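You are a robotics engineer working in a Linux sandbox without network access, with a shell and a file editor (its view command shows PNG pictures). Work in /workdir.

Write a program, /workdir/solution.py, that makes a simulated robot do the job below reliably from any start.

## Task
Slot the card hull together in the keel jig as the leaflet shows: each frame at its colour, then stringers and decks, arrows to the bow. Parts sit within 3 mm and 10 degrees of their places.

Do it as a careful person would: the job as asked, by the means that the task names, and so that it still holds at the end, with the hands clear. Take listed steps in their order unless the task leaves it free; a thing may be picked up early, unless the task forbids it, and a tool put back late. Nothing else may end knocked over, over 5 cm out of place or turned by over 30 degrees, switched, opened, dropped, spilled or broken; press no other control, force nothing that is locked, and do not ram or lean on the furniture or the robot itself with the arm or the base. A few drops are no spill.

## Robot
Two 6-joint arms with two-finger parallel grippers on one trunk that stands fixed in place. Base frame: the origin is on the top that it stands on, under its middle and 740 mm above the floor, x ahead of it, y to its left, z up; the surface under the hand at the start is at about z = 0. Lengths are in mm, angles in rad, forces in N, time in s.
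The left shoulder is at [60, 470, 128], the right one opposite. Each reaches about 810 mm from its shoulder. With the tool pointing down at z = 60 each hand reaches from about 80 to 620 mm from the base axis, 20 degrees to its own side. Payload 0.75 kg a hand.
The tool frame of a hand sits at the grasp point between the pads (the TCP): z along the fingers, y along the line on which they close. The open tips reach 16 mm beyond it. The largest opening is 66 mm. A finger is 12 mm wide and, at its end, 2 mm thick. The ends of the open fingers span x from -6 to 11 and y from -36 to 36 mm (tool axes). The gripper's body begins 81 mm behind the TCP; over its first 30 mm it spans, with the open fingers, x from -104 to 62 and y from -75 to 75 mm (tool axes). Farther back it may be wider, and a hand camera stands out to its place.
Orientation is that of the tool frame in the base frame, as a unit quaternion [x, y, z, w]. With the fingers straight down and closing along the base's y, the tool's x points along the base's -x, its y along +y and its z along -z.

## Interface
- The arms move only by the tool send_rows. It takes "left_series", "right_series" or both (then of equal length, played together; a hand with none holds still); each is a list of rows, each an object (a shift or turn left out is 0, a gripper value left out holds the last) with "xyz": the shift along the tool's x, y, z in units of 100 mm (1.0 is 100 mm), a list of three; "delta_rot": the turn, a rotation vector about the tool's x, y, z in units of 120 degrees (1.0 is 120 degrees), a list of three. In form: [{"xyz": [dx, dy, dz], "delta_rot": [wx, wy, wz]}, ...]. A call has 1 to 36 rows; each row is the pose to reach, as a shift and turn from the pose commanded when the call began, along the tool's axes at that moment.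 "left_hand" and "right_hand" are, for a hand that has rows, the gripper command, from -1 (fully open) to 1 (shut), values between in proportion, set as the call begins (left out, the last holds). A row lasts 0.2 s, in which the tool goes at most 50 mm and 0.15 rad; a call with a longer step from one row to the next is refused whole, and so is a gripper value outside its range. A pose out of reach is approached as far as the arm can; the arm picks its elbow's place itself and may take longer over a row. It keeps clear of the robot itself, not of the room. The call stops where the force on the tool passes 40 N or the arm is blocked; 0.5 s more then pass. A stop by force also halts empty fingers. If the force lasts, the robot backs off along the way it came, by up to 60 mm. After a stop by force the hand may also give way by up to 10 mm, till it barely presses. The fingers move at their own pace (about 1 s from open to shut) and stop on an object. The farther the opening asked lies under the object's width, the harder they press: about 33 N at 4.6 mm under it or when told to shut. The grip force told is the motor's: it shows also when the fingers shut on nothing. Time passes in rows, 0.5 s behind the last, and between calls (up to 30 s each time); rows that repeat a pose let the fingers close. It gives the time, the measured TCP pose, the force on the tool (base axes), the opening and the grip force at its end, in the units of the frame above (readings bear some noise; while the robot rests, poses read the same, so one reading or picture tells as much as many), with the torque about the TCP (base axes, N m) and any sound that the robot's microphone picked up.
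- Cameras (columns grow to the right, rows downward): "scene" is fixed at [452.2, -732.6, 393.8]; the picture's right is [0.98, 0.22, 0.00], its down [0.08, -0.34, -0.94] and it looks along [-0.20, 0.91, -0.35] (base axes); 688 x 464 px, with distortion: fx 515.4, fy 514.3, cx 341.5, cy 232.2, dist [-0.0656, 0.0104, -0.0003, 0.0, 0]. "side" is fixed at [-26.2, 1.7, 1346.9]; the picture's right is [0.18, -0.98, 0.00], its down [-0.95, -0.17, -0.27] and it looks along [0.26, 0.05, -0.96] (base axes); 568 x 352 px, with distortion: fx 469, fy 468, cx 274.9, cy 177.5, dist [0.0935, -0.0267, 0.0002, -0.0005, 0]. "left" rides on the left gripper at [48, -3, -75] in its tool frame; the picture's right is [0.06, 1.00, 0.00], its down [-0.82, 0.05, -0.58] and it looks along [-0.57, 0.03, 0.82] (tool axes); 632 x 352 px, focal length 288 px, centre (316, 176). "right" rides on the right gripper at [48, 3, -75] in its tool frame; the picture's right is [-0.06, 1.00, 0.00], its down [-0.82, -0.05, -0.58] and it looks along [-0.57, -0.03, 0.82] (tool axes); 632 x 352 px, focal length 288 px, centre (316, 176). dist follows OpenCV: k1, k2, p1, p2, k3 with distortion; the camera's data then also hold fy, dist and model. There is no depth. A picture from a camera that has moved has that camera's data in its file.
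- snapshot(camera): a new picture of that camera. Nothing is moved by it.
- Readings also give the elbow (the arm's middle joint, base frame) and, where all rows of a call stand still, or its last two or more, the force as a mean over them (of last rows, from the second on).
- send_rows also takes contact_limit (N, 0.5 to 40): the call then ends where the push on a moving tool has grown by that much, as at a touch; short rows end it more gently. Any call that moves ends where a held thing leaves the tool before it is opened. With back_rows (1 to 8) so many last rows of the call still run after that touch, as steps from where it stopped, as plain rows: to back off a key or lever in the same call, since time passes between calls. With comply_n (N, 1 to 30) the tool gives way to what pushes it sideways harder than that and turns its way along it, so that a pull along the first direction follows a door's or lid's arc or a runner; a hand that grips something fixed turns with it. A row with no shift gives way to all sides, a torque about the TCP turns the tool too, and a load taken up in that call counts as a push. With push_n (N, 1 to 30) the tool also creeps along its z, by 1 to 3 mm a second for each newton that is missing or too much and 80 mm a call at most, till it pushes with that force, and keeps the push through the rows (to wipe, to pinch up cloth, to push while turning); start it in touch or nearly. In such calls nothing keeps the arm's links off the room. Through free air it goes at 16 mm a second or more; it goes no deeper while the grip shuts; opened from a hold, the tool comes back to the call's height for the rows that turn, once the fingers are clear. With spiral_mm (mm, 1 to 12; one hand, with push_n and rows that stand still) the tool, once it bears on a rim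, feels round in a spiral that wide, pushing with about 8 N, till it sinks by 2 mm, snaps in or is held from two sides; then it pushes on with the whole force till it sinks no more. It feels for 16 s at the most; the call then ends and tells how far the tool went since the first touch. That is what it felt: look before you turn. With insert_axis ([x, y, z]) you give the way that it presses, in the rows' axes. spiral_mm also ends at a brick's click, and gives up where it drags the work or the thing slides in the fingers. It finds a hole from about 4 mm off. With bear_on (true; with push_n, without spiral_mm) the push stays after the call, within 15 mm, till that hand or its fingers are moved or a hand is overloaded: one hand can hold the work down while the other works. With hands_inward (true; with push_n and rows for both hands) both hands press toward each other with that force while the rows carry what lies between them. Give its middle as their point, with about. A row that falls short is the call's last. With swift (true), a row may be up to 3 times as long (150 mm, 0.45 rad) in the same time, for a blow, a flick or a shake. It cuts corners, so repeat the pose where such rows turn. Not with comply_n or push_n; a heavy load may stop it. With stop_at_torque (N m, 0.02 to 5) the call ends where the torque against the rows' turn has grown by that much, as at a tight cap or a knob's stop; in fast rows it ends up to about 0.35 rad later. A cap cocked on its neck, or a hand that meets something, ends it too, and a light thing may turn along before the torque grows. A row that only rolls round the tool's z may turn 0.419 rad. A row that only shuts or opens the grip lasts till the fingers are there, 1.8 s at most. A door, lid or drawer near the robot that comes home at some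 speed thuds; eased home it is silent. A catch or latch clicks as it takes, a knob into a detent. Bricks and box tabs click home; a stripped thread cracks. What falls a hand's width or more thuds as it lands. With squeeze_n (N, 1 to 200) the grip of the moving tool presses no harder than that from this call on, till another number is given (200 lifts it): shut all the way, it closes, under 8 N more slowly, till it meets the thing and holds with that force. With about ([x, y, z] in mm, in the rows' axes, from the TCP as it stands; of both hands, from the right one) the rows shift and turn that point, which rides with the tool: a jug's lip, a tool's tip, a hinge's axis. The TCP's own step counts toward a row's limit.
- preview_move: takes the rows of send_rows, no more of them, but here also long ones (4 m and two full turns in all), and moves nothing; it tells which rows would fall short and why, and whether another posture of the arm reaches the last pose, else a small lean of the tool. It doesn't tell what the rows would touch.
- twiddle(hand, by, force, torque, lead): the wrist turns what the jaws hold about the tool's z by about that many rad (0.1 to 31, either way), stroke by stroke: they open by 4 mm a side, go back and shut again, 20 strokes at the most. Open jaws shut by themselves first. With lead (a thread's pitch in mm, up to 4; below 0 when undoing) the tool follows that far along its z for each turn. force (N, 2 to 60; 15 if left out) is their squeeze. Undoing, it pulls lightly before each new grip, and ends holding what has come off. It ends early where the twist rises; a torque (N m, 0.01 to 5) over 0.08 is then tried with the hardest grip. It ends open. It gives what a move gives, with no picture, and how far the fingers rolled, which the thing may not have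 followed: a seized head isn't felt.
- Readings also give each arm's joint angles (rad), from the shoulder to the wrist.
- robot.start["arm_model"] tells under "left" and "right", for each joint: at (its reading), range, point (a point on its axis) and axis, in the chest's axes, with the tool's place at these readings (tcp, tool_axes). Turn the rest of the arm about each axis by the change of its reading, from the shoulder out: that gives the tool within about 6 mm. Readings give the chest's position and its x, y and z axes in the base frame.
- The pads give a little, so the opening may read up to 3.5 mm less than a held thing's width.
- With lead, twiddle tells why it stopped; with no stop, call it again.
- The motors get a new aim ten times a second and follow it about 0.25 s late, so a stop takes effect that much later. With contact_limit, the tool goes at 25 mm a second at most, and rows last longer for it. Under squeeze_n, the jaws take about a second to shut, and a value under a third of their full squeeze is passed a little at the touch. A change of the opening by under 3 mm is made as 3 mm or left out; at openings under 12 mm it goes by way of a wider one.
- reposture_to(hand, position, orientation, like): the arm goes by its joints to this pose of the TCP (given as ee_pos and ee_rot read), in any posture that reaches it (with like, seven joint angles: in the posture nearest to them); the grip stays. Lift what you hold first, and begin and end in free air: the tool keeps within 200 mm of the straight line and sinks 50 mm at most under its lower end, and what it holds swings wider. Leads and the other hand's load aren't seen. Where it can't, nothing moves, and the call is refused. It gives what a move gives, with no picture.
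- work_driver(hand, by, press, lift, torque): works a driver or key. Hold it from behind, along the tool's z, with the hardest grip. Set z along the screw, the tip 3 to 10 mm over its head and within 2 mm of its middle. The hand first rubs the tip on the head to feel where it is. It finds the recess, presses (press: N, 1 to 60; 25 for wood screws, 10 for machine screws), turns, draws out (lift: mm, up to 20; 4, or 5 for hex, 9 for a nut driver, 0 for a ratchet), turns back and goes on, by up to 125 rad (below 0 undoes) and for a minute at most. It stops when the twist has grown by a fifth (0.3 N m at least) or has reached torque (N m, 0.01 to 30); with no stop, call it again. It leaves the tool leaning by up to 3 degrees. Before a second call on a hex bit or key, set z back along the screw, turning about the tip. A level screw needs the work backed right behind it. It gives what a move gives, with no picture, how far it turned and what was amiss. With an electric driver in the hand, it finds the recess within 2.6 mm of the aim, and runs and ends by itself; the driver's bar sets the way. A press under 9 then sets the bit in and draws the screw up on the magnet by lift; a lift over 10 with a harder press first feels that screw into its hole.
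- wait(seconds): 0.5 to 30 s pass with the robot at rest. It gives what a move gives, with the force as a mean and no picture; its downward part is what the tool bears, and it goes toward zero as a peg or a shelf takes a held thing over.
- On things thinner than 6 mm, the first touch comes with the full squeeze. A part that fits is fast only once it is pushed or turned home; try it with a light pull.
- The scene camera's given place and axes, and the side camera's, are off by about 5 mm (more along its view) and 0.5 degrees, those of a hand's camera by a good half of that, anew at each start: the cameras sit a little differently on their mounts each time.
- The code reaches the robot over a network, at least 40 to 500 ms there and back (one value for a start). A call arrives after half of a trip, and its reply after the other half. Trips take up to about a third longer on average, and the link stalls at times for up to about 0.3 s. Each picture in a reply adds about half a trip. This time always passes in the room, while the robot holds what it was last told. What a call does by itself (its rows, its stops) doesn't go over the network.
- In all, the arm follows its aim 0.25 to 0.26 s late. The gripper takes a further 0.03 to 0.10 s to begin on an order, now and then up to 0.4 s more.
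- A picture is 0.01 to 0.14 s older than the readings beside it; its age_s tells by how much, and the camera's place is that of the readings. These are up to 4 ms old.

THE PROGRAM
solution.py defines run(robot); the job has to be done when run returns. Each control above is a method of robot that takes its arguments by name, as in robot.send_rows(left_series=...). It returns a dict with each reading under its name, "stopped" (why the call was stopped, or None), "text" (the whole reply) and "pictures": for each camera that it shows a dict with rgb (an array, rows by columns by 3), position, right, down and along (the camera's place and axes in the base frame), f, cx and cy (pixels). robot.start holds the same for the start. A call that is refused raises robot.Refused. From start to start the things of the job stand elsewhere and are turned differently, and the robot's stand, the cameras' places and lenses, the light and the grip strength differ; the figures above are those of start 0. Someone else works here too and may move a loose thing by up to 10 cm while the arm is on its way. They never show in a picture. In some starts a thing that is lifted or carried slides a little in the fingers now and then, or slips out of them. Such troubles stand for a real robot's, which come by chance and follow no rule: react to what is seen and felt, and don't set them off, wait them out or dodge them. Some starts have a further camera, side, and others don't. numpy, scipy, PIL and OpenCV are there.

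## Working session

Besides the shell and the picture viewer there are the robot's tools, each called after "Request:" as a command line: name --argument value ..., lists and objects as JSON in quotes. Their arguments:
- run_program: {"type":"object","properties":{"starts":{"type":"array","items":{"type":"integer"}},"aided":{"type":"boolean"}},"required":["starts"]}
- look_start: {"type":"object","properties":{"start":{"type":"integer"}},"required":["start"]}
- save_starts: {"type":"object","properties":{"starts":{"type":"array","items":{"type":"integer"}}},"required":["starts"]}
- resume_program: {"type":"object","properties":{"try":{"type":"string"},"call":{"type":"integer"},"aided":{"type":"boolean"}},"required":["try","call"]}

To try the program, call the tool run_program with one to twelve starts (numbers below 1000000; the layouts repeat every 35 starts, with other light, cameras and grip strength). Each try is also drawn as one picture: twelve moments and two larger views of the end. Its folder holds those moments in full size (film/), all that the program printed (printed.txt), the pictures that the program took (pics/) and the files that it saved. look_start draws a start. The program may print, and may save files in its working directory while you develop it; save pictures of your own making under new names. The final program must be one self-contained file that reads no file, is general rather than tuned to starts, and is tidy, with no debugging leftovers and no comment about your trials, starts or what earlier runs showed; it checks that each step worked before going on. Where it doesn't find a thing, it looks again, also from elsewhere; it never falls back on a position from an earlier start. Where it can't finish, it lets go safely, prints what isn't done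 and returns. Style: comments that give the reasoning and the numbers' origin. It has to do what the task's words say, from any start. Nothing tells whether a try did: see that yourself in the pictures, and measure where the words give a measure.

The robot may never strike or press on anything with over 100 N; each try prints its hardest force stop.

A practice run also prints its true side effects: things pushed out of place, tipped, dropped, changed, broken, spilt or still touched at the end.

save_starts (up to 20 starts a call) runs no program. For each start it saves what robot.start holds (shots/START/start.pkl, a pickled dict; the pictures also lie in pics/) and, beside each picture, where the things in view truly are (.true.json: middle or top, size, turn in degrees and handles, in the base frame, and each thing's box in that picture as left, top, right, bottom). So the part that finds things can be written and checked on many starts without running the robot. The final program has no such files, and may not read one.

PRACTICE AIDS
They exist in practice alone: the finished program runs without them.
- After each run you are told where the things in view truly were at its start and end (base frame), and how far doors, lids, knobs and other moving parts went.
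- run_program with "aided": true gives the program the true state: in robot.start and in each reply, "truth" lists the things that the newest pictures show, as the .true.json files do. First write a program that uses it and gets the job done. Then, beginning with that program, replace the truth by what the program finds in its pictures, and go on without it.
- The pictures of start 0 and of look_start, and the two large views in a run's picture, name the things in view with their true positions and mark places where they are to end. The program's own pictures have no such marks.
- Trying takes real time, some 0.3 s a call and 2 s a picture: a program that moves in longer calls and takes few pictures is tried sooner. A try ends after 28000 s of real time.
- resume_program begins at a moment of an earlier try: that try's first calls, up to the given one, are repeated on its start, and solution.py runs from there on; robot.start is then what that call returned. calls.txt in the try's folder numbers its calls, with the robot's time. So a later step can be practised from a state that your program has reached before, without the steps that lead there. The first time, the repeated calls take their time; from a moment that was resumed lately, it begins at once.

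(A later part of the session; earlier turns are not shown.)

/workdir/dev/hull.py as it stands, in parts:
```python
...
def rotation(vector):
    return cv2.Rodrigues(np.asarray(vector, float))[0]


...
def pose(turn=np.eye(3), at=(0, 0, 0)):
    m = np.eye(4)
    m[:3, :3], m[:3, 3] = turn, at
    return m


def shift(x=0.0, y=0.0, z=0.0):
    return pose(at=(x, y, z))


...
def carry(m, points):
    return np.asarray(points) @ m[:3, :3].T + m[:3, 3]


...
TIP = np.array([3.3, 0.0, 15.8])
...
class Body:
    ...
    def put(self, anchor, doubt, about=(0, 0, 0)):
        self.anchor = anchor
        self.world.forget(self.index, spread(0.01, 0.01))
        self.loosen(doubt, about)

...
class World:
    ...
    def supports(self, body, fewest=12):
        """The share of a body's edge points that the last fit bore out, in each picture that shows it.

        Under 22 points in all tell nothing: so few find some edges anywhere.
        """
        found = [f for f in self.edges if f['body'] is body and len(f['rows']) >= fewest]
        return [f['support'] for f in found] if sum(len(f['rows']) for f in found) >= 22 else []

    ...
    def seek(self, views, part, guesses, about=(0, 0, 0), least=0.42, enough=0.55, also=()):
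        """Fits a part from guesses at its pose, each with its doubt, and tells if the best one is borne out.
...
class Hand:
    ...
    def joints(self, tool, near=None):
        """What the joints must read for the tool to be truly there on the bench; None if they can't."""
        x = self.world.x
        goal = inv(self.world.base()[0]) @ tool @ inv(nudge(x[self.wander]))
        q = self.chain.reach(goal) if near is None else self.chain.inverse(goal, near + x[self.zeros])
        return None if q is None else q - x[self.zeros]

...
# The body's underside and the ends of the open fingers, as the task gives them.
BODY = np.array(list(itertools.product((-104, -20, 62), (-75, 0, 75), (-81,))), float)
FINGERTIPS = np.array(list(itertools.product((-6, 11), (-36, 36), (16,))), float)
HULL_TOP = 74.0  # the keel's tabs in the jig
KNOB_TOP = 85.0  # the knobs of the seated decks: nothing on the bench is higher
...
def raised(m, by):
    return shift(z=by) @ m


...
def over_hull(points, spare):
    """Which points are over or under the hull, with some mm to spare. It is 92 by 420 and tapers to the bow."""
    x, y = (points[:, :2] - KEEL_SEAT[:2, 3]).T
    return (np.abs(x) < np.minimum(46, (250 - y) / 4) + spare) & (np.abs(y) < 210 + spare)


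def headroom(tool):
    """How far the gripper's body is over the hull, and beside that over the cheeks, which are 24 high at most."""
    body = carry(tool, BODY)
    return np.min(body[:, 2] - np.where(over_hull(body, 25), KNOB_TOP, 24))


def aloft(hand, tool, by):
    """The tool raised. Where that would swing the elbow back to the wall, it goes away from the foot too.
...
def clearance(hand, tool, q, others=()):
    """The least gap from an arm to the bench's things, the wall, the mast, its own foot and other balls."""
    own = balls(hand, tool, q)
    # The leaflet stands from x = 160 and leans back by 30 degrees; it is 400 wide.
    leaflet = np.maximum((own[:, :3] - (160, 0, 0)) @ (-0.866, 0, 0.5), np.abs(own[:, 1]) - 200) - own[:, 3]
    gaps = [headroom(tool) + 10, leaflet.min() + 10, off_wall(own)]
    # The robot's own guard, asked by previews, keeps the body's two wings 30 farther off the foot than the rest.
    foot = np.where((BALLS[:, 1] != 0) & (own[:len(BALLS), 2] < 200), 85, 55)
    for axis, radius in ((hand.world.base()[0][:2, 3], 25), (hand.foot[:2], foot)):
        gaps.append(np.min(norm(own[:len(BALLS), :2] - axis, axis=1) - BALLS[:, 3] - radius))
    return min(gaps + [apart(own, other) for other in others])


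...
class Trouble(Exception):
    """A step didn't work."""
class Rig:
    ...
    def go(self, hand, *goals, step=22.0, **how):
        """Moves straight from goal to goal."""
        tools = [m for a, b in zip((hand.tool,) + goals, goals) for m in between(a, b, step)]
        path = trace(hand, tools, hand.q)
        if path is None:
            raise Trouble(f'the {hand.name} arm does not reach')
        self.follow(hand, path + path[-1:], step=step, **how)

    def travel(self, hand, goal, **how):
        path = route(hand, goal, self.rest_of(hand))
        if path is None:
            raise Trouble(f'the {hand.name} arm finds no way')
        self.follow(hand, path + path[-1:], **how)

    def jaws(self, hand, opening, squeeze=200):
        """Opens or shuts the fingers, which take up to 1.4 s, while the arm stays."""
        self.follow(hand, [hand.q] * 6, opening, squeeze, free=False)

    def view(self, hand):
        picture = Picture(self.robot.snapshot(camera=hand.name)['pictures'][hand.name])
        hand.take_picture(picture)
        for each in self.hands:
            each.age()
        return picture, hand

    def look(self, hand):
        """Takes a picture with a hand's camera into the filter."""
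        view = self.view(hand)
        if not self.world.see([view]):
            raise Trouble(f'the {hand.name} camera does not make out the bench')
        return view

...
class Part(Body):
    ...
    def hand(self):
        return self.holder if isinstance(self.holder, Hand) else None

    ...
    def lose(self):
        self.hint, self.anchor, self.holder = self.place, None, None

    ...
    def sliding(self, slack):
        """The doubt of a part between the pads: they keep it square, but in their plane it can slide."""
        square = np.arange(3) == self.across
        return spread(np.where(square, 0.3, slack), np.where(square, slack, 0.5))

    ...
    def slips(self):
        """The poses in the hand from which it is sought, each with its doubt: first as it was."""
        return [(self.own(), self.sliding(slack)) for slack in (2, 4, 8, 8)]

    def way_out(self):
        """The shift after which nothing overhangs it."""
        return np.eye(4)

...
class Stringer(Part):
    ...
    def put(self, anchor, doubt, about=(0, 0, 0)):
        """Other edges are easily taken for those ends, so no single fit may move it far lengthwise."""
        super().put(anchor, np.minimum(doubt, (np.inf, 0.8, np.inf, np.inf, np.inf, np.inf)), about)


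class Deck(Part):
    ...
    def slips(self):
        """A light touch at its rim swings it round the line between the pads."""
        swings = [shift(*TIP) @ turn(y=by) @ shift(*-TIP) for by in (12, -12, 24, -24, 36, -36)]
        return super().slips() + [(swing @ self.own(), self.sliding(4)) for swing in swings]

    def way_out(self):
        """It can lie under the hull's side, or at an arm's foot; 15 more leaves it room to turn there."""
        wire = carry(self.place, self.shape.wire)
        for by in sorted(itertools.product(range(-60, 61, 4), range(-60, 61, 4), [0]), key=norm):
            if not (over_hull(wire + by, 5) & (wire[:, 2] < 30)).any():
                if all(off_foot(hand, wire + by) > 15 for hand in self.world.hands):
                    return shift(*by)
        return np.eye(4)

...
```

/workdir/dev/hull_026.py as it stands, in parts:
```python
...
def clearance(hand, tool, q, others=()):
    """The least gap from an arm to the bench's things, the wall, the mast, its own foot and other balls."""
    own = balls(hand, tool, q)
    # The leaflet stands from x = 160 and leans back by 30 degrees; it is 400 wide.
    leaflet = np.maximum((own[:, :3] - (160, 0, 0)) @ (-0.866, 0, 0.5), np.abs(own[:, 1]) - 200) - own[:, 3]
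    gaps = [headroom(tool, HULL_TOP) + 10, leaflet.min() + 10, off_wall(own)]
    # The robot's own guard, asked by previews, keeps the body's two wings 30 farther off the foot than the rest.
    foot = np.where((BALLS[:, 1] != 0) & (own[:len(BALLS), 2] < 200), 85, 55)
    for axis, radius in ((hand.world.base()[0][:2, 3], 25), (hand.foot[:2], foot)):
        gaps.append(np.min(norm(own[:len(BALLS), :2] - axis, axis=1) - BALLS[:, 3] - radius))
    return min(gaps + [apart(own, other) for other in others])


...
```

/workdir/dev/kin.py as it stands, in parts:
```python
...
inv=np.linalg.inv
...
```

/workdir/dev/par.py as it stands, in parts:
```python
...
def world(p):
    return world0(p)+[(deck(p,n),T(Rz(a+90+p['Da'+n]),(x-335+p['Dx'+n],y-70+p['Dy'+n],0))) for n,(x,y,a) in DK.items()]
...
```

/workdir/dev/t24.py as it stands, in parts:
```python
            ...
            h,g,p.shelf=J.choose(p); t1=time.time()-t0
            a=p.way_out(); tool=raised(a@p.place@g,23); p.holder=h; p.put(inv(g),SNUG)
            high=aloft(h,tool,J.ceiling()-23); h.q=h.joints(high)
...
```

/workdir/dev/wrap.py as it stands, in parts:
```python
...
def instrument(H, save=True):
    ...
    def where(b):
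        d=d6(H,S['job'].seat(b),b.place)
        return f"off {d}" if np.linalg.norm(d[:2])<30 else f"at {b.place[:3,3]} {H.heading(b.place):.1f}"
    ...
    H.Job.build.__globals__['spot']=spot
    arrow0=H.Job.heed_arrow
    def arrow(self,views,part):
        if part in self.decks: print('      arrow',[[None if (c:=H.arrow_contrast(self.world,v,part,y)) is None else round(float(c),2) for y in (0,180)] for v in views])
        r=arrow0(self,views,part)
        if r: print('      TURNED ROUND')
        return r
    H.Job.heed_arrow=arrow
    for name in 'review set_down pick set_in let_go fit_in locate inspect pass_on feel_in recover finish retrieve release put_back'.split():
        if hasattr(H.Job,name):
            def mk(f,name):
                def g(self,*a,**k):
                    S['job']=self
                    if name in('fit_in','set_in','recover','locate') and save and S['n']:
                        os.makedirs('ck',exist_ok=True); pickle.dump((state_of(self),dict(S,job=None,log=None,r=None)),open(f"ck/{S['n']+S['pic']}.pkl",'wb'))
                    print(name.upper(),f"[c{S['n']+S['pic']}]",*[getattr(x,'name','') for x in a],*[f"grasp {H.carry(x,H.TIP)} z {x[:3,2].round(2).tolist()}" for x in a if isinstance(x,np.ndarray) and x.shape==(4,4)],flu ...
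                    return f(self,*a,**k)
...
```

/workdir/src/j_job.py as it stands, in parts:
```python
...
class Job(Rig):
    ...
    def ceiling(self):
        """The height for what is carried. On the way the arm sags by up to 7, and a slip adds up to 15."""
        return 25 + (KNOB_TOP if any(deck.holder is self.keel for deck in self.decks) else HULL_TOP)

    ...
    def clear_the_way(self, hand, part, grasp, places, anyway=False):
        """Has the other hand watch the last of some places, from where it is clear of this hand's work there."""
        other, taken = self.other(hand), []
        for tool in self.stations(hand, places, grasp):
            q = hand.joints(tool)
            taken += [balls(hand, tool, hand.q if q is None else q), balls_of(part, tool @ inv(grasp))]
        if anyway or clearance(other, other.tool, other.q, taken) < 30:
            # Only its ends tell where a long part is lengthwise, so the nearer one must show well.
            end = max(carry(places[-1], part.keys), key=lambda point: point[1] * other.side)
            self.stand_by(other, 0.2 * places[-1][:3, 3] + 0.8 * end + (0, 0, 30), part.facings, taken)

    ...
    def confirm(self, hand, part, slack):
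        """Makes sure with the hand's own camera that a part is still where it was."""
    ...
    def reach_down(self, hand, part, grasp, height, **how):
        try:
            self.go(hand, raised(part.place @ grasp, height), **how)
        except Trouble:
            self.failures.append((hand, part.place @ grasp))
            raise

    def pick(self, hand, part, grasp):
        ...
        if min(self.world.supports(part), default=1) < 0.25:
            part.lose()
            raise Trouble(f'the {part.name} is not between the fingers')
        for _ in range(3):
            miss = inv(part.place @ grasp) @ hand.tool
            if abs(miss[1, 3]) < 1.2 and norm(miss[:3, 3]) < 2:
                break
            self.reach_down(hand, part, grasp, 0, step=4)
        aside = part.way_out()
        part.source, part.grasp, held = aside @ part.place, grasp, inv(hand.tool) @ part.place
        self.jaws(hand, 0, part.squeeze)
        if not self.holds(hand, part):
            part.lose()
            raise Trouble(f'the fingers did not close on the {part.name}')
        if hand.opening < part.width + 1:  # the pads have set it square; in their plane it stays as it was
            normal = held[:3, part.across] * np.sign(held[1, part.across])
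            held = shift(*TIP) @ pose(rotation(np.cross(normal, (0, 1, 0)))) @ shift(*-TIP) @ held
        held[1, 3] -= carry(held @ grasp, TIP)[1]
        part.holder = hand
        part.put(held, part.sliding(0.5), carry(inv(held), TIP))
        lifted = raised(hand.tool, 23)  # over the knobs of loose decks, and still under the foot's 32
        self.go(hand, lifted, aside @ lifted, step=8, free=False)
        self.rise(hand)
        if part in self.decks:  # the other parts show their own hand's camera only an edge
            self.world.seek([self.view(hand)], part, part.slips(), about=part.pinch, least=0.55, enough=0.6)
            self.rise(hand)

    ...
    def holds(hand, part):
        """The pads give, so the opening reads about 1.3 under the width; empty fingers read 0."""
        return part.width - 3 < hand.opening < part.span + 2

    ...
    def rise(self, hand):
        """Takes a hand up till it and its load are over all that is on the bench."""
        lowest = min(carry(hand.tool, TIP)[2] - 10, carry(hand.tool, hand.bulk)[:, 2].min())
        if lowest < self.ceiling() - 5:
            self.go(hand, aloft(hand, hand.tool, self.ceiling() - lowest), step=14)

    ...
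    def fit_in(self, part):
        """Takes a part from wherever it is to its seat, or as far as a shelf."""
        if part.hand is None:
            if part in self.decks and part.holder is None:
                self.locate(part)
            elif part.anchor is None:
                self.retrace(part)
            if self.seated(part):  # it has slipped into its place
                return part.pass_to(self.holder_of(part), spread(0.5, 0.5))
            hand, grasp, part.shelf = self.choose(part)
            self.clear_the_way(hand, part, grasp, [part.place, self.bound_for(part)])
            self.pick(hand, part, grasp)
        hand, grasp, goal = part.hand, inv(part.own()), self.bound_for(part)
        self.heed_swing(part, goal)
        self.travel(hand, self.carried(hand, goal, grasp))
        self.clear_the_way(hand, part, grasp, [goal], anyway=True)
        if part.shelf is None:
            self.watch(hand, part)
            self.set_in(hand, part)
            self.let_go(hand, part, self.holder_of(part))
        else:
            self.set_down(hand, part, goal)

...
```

```bash
cd /workdir; python3 - <<'E'
p='src/f_room.py'; s=open(p).read()
s=s.replace('''def headroom(tool):
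    """How far the gripper's body is over the hull, and beside that over the cheeks, which are 24 high at most."""
    body = carry(tool, BODY)
    return np.min(body[:, 2] - np.where(over_hull(body, 25), KNOB_TOP, 24))
''','''def headroom(tool, top=KNOB_TOP):
    """How far the gripper's body is over the hull's top, and beside that over the cheeks, 24 high at most."""
    body = carry(tool, BODY)
    return np.min(body[:, 2] - np.where(over_hull(body, 25), top, 24))
''')
s=s.replace("headroom(tool) + 10","headroom(tool, HULL_TOP) + 10")
s=s.replace("itertools.product((-104, -20, 62), (-75, 0, 75), (-81,))), float)","itertools.product(np.linspace(-104, 62, 5), np.linspace(-75, 75, 5), [-81])))")
s=s.replace("itertools.product((-6, 11), (-36, 36), (16,))), float)","itertools.product((-6, 11), (-36, 36), [16])), float)")
s=s.replace('''        q = hand.joints(tool)
        if q is None:
            return 0.0
        # 0.36''','''        q = hand.joints(tool)
        if q is None or headroom(tool) < 7:  # the arm sags by that much
            return 0.0
        # 0.36''')
open(p,'w').write(s)

p='src/i_parts.py'; s=open(p).read()
s=s.replace('''    def way_out(self):
        """The shift after which nothing overhangs it."""''','''    def way_out(self, tool):
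        """The shift, for it and the tool that lifts it, after which nothing overhangs it."""''')
s=s.replace('''    def way_out(self):
        """It can lie''','''    def way_out(self, tool):
        """It can lie''')
s=s.replace('''            if not (over_hull(wire + by, 5) & (wire[:, 2] < 30)).any():
''','''            if headroom(shift(*by) @ tool) > 7 and not (over_hull(wire + by, 5) & (wire[:, 2] < 30)).any():
''')
open(p,'w').write(s)

p='src/j_job.py'; s=open(p).read()
s=s.replace('''        aside = part.way_out()
        part.source,''','''        lifted = raised(hand.tool, 23)  # over the knobs of loose decks, and still under the foot's 32
        aside = part.way_out(lifted)
        part.source,''')
s=s.replace('''        lifted = raised(hand.tool, 23)  # over the knobs of loose decks, and still under the foot's 32
        self.go(hand, lifted, aside @ lifted''','''        self.go(hand, lifted, aside @ lifted''')
open(p,'w').write(s)
E
sed -n '/def pick/,/def holds/p' src/j_job.py; ./build.sh; awk 'length>120' dev/hull.py; cd dev; sed -i 's/a=p.way_out(); tool/a=p.way_out(raised(p.place@g,23)); tool/' t24.py;  (python3 t24.py 1 4 > /tmp/m1.txt 2>&1 &);  python3 t9.py $(seq 0 34) > /tmp/plan_new.txt 2>&1; diff <(sed 's/ [0-9.]*s$//' /tmp/plan_old.txt) <(sed 's/ [0-9.]*s$//' /tmp/plan_new.txt) | grep '^[<>]' | cut -c1-190 | head -50; wc -l /tmp/m1.txt; grep "<<<<\|NONE" /tmp/m1.txt
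```

```text
    def pick(self, hand, part, grasp):
        part.across = int(np.abs(grasp[:3, 1]).argmax())
        height = max(self.ceiling() - carry(part.place @ grasp, TIP)[2], 40)
        self.travel(hand, aloft(hand, part.place @ grasp, height), opening=66)
        self.confirm(hand, part, 3)
        self.reach_down(hand, part, grasp, 25, step=12, opening=max(part.widths.values()) + part.gape)
        self.confirm(hand, part, 1)
        self.reach_down(hand, part, grasp, 0, step=8)
        self.look(hand)
        if min(self.world.supports(part), default=1) < 0.25:
            part.lose()
            raise Trouble(f'the {part.name} is not between the fingers')
        for _ in range(3):
            miss = inv(part.place @ grasp) @ hand.tool
            if abs(miss[1, 3]) < 1.2 and norm(miss[:3, 3]) < 2:
                break
            self.reach_down(hand, part, grasp, 0, step=4)
        lifted = raised(hand.tool, 23)  # over the knobs of loose decks, and still under the foot's 32
        aside = part.way_out(lifted)
        part.source, part.grasp, held = aside @ part.place, grasp, inv(hand.tool) @ part.place
        self.jaws(hand, 0, part.squeeze)
        if not self.holds(hand, part):
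            part.lose()
            raise Trouble(f'the fingers did not close on the {part.name}')
        if hand.opening < part.width + 1:  # the pads have set it square; in their plane it stays as it was
            normal = held[:3, part.across] * np.sign(held[1, part.across])
            held = shift(*TIP) @ pose(rotation(np.cross(normal, (0, 1, 0)))) @ shift(*-TIP) @ held
        held[1, 3] -= carry(held @ grasp, TIP)[1]
        part.holder = hand
        part.put(held, part.sliding(0.5), carry(inv(held), TIP))
        self.go(hand, lifted, aside @ lifted, step=8, free=False)
        self.rise(hand)
        if part in self.decks:  # the other parts show their own hand's camera only an edge
            self.world.seek([self.view(hand)], part, part.slips(), about=part.pinch, least=0.55, enough=0.6)
            self.rise(hand)

    @staticmethod
    def holds(hand, part):
<    bow deck       r ease 0.96 y -11 across 0 lean 10 elbow 0.90 -> -70 | l ease 0.75 y -11 across 0 lean 20 elbow 1.02
>    bow deck       r ease 0.95 y -11 across 0 lean 10 elbow 0.90 -> -70 | l ease 0.75 y -11 across 0 lean 20 elbow 1.02
<    stern deck     l ease 0.54 y 10 across 0 lean 10 elbow 0.75
>    stern deck     l ease 0.53 y 10 across 0 lean 10 elbow 0.75
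<    stern deck     l ease 0.38 y 10 across 0 lean 20 elbow 1.27 -> -70 | r ease 1.00 y 10 across 0 lean 0 elbow 0.91
>    stern deck     l ease 0.63 y 10 across 1 lean 0 elbow 1.16 -> -30 | l ease 0.96 y 10 across 0 lean 10 elbow 0.92
<    stern deck     l ease 0.84 y 10 across 0 lean 10 elbow 1.16 -> -20 | r ease 0.96 y 10 across 0 lean 10 elbow 1.00
>    stern deck     l ease 0.60 y 10 across 0 lean 0 elbow 0.91 -> -20 | r ease 0.96 y 10 across 0 lean 10 elbow 1.00
<    bow deck       r ease 0.96 y -11 across 0 lean 10 elbow 0.90 -> -20 | l ease 0.75 y -11 across 0 lean 20 elbow 1.02
>    bow deck       r ease 0.95 y -11 across 0 lean 10 elbow 0.90 -> -20 | l ease 0.75 y -11 across 0 lean 20 elbow 1.02
<    bow deck       r ease 0.65 y -11 across 0 lean 10 elbow 0.79 -> -120 | l ease 0.96 y -11 across 0 lean 10 elbow 0.90
>    bow deck       r ease 0.96 y -11 across 0 lean 10 elbow 0.90 -> -120 | l ease 0.75 y -11 across 0 lean 20 elbow 1.02
<    bow deck       r ease 0.90 y -11 across 0 lean 0 elbow 0.87 -> -20 | l ease 0.90 y -11 across 0 lean 0 elbow 0.87
>    bow deck       r ease 0.89 y -11 across 0 lean 0 elbow 0.86 -> -20 | l ease 0.96 y -11 across 0 lean 10 elbow 0.99
<    bow deck       r ease 0.96 y -11 across 0 lean 10 elbow 1.13 -> -20 | l ease 0.96 y -11 across 0 lean 10 elbow 0.99
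>    bow deck       r ease 0.95 y -11 across 0 lean 10 elbow 1.13 -> -20 | l ease 0.96 y -11 across 0 lean 10 elbow 0.99
<    stern deck     l ease 0.65 y 10 across 0 lean 10 elbow 1.04 -> -20 | r ease 1.00 y 10 across 0 lean 0 elbow 0.91
>    stern deck     l ease 0.58 y 10 across 0 lean 10 elbow 1.04 -> -20 | r ease 1.00 y 10 across 0 lean 0 elbow 0.91
<    bow deck       r ease 0.85 y -11 across 0 lean 10 elbow 0.90 -> -20 | l ease 0.75 y -11 across 0 lean 20 elbow 1.02
>    bow deck       r ease 0.74 y -11 across 0 lean 10 elbow 0.90 -> -20 | l ease 0.75 y -11 across 0 lean 20 elbow 1.02
<    bow deck       r ease 0.96 y -11 across 0 lean 10 elbow 1.13 -> -120 | l ease 0.96 y -11 across 0 lean 10 elbow 0.99
>    bow deck       r ease 0.95 y -11 across 0 lean 10 elbow 1.13 -> -120 | l ease 0.96 y -11 across 0 lean 10 elbow 0.99
<    stern deck     l ease 0.92 y 10 across 1 lean 20 elbow 1.27 -> -20 | r ease 0.89 y 10 across 0 lean 0 elbow 0.87
>    stern deck     l ease 0.92 y 10 across 1 lean 20 elbow 1.45 -> 20 | l ease 0.89 y 10 across 0 lean 0 elbow 0.87 -> -20 | r ease 0.89 y 10 across 0 lean 0 elbow 0.87
139 /tmp/m1.txt
28 stern deck [-251.6  253.9] far 99 NONE
```

```bash
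cd /workdir; python3 - <<'E'
p='src/j_job.py'; s=open(p).read()
old=s[s.index('    def pick(self'):s.index('    @staticmethod\n    def holds')]
new='''    def approach(self, hand, part, grasp):
        """Brings the open fingers round a part, with a look at each step: it may be moved at the last moment."""
        part.across = int(np.abs(grasp[:3, 1]).argmax())
        height = max(self.ceiling() - carry(part.place @ grasp, TIP)[2], 40)
        self.travel(hand, aloft(hand, part.place @ grasp, height), opening=66)
        self.confirm(hand, part, 3)
        self.reach_down(hand, part, grasp, 25, step=12, opening=max(part.widths.values()) + part.gape)
        self.confirm(hand, part, 1)
        self.reach_down(hand, part, grasp, 0, step=8)
        self.look(hand)
        if min(self.world.supports(part), default=1) < 0.25:
            part.lose()
            raise Trouble(f'the {part.name} is not between the fingers')
        for _ in range(3):  # fingers that shut off its middle would bend it in its slot
            miss = inv(part.place @ grasp) @ hand.tool
            if abs(miss[1, 3]) < 1.2 and norm(miss[:3, 3]) < 2:
                break
            self.reach_down(hand, part, grasp, 0, step=4)

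    def take_hold(self, hand, part, grasp):
        """Shuts the fingers on a part, which from then on goes with the hand."""
        part.source, part.grasp, held = part.place, grasp, inv(hand.tool) @ part.place
        self.jaws(hand, 0, part.squeeze)
        if not self.holds(hand, part):
            part.lose()
            raise Trouble(f'the fingers did not close on the {part.name}')
        if hand.opening < part.width + 1:  # the pads have set it square; in their plane it stays as it was
            normal = held[:3, part.across] * np.sign(held[1, part.across])
            held = shift(*TIP) @ pose(rotation(np.cross(normal, (0, 1, 0)))) @ shift(*-TIP) @ held
        held[1, 3] -= carry(held @ grasp, TIP)[1]
        part.holder = hand
        part.put(held, part.sliding(0.5), carry(inv(held), TIP))

    def lift(self, hand, part):
        """Takes a part that has just been grasped up to the height for carrying."""
        lifted = raised(hand.tool, 23)  # over the knobs of loose decks, and still under the foot's 32
        aside = part.way_out(lifted)
        part.source = aside @ part.source
        self.go(hand, lifted, aside @ lifted, step=8, free=False)
        self.rise(hand)
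        if part in self.decks:  # it may have swung; the other parts show their own hand's camera only an edge
            self.world.seek([self.view(hand)], part, part.slips(), about=part.pinch, least=0.55, enough=0.6)
            self.rise(hand)

'''
s=s.replace(old,new)
s=s.replace('''            self.pick(hand, part, grasp)
''','''            self.approach(hand, part, grasp)
            self.take_hold(hand, part, grasp)
            self.lift(hand, part)
''')
open(p,'w').write(s)
p='dev/wrap.py'; s=open(p).read()
s=s.replace("'review set_down pick set_in","'review set_down approach lift set_in"); open(p,'w').write(s)
E
./mkdev.sh; awk 'length>120' dev/hull.py; python3 -c "import ast;ast.parse(open('solution.py').read())"; while pgrep -f t24.py >/dev/null; do sleep 2; done; grep "<<<<\|NONE" /tmp/m1.txt
```

```text
28 stern deck [-251.6  253.9] far 99 NONE
32 stern deck [-245.3  385.2] far 71 NONE
```

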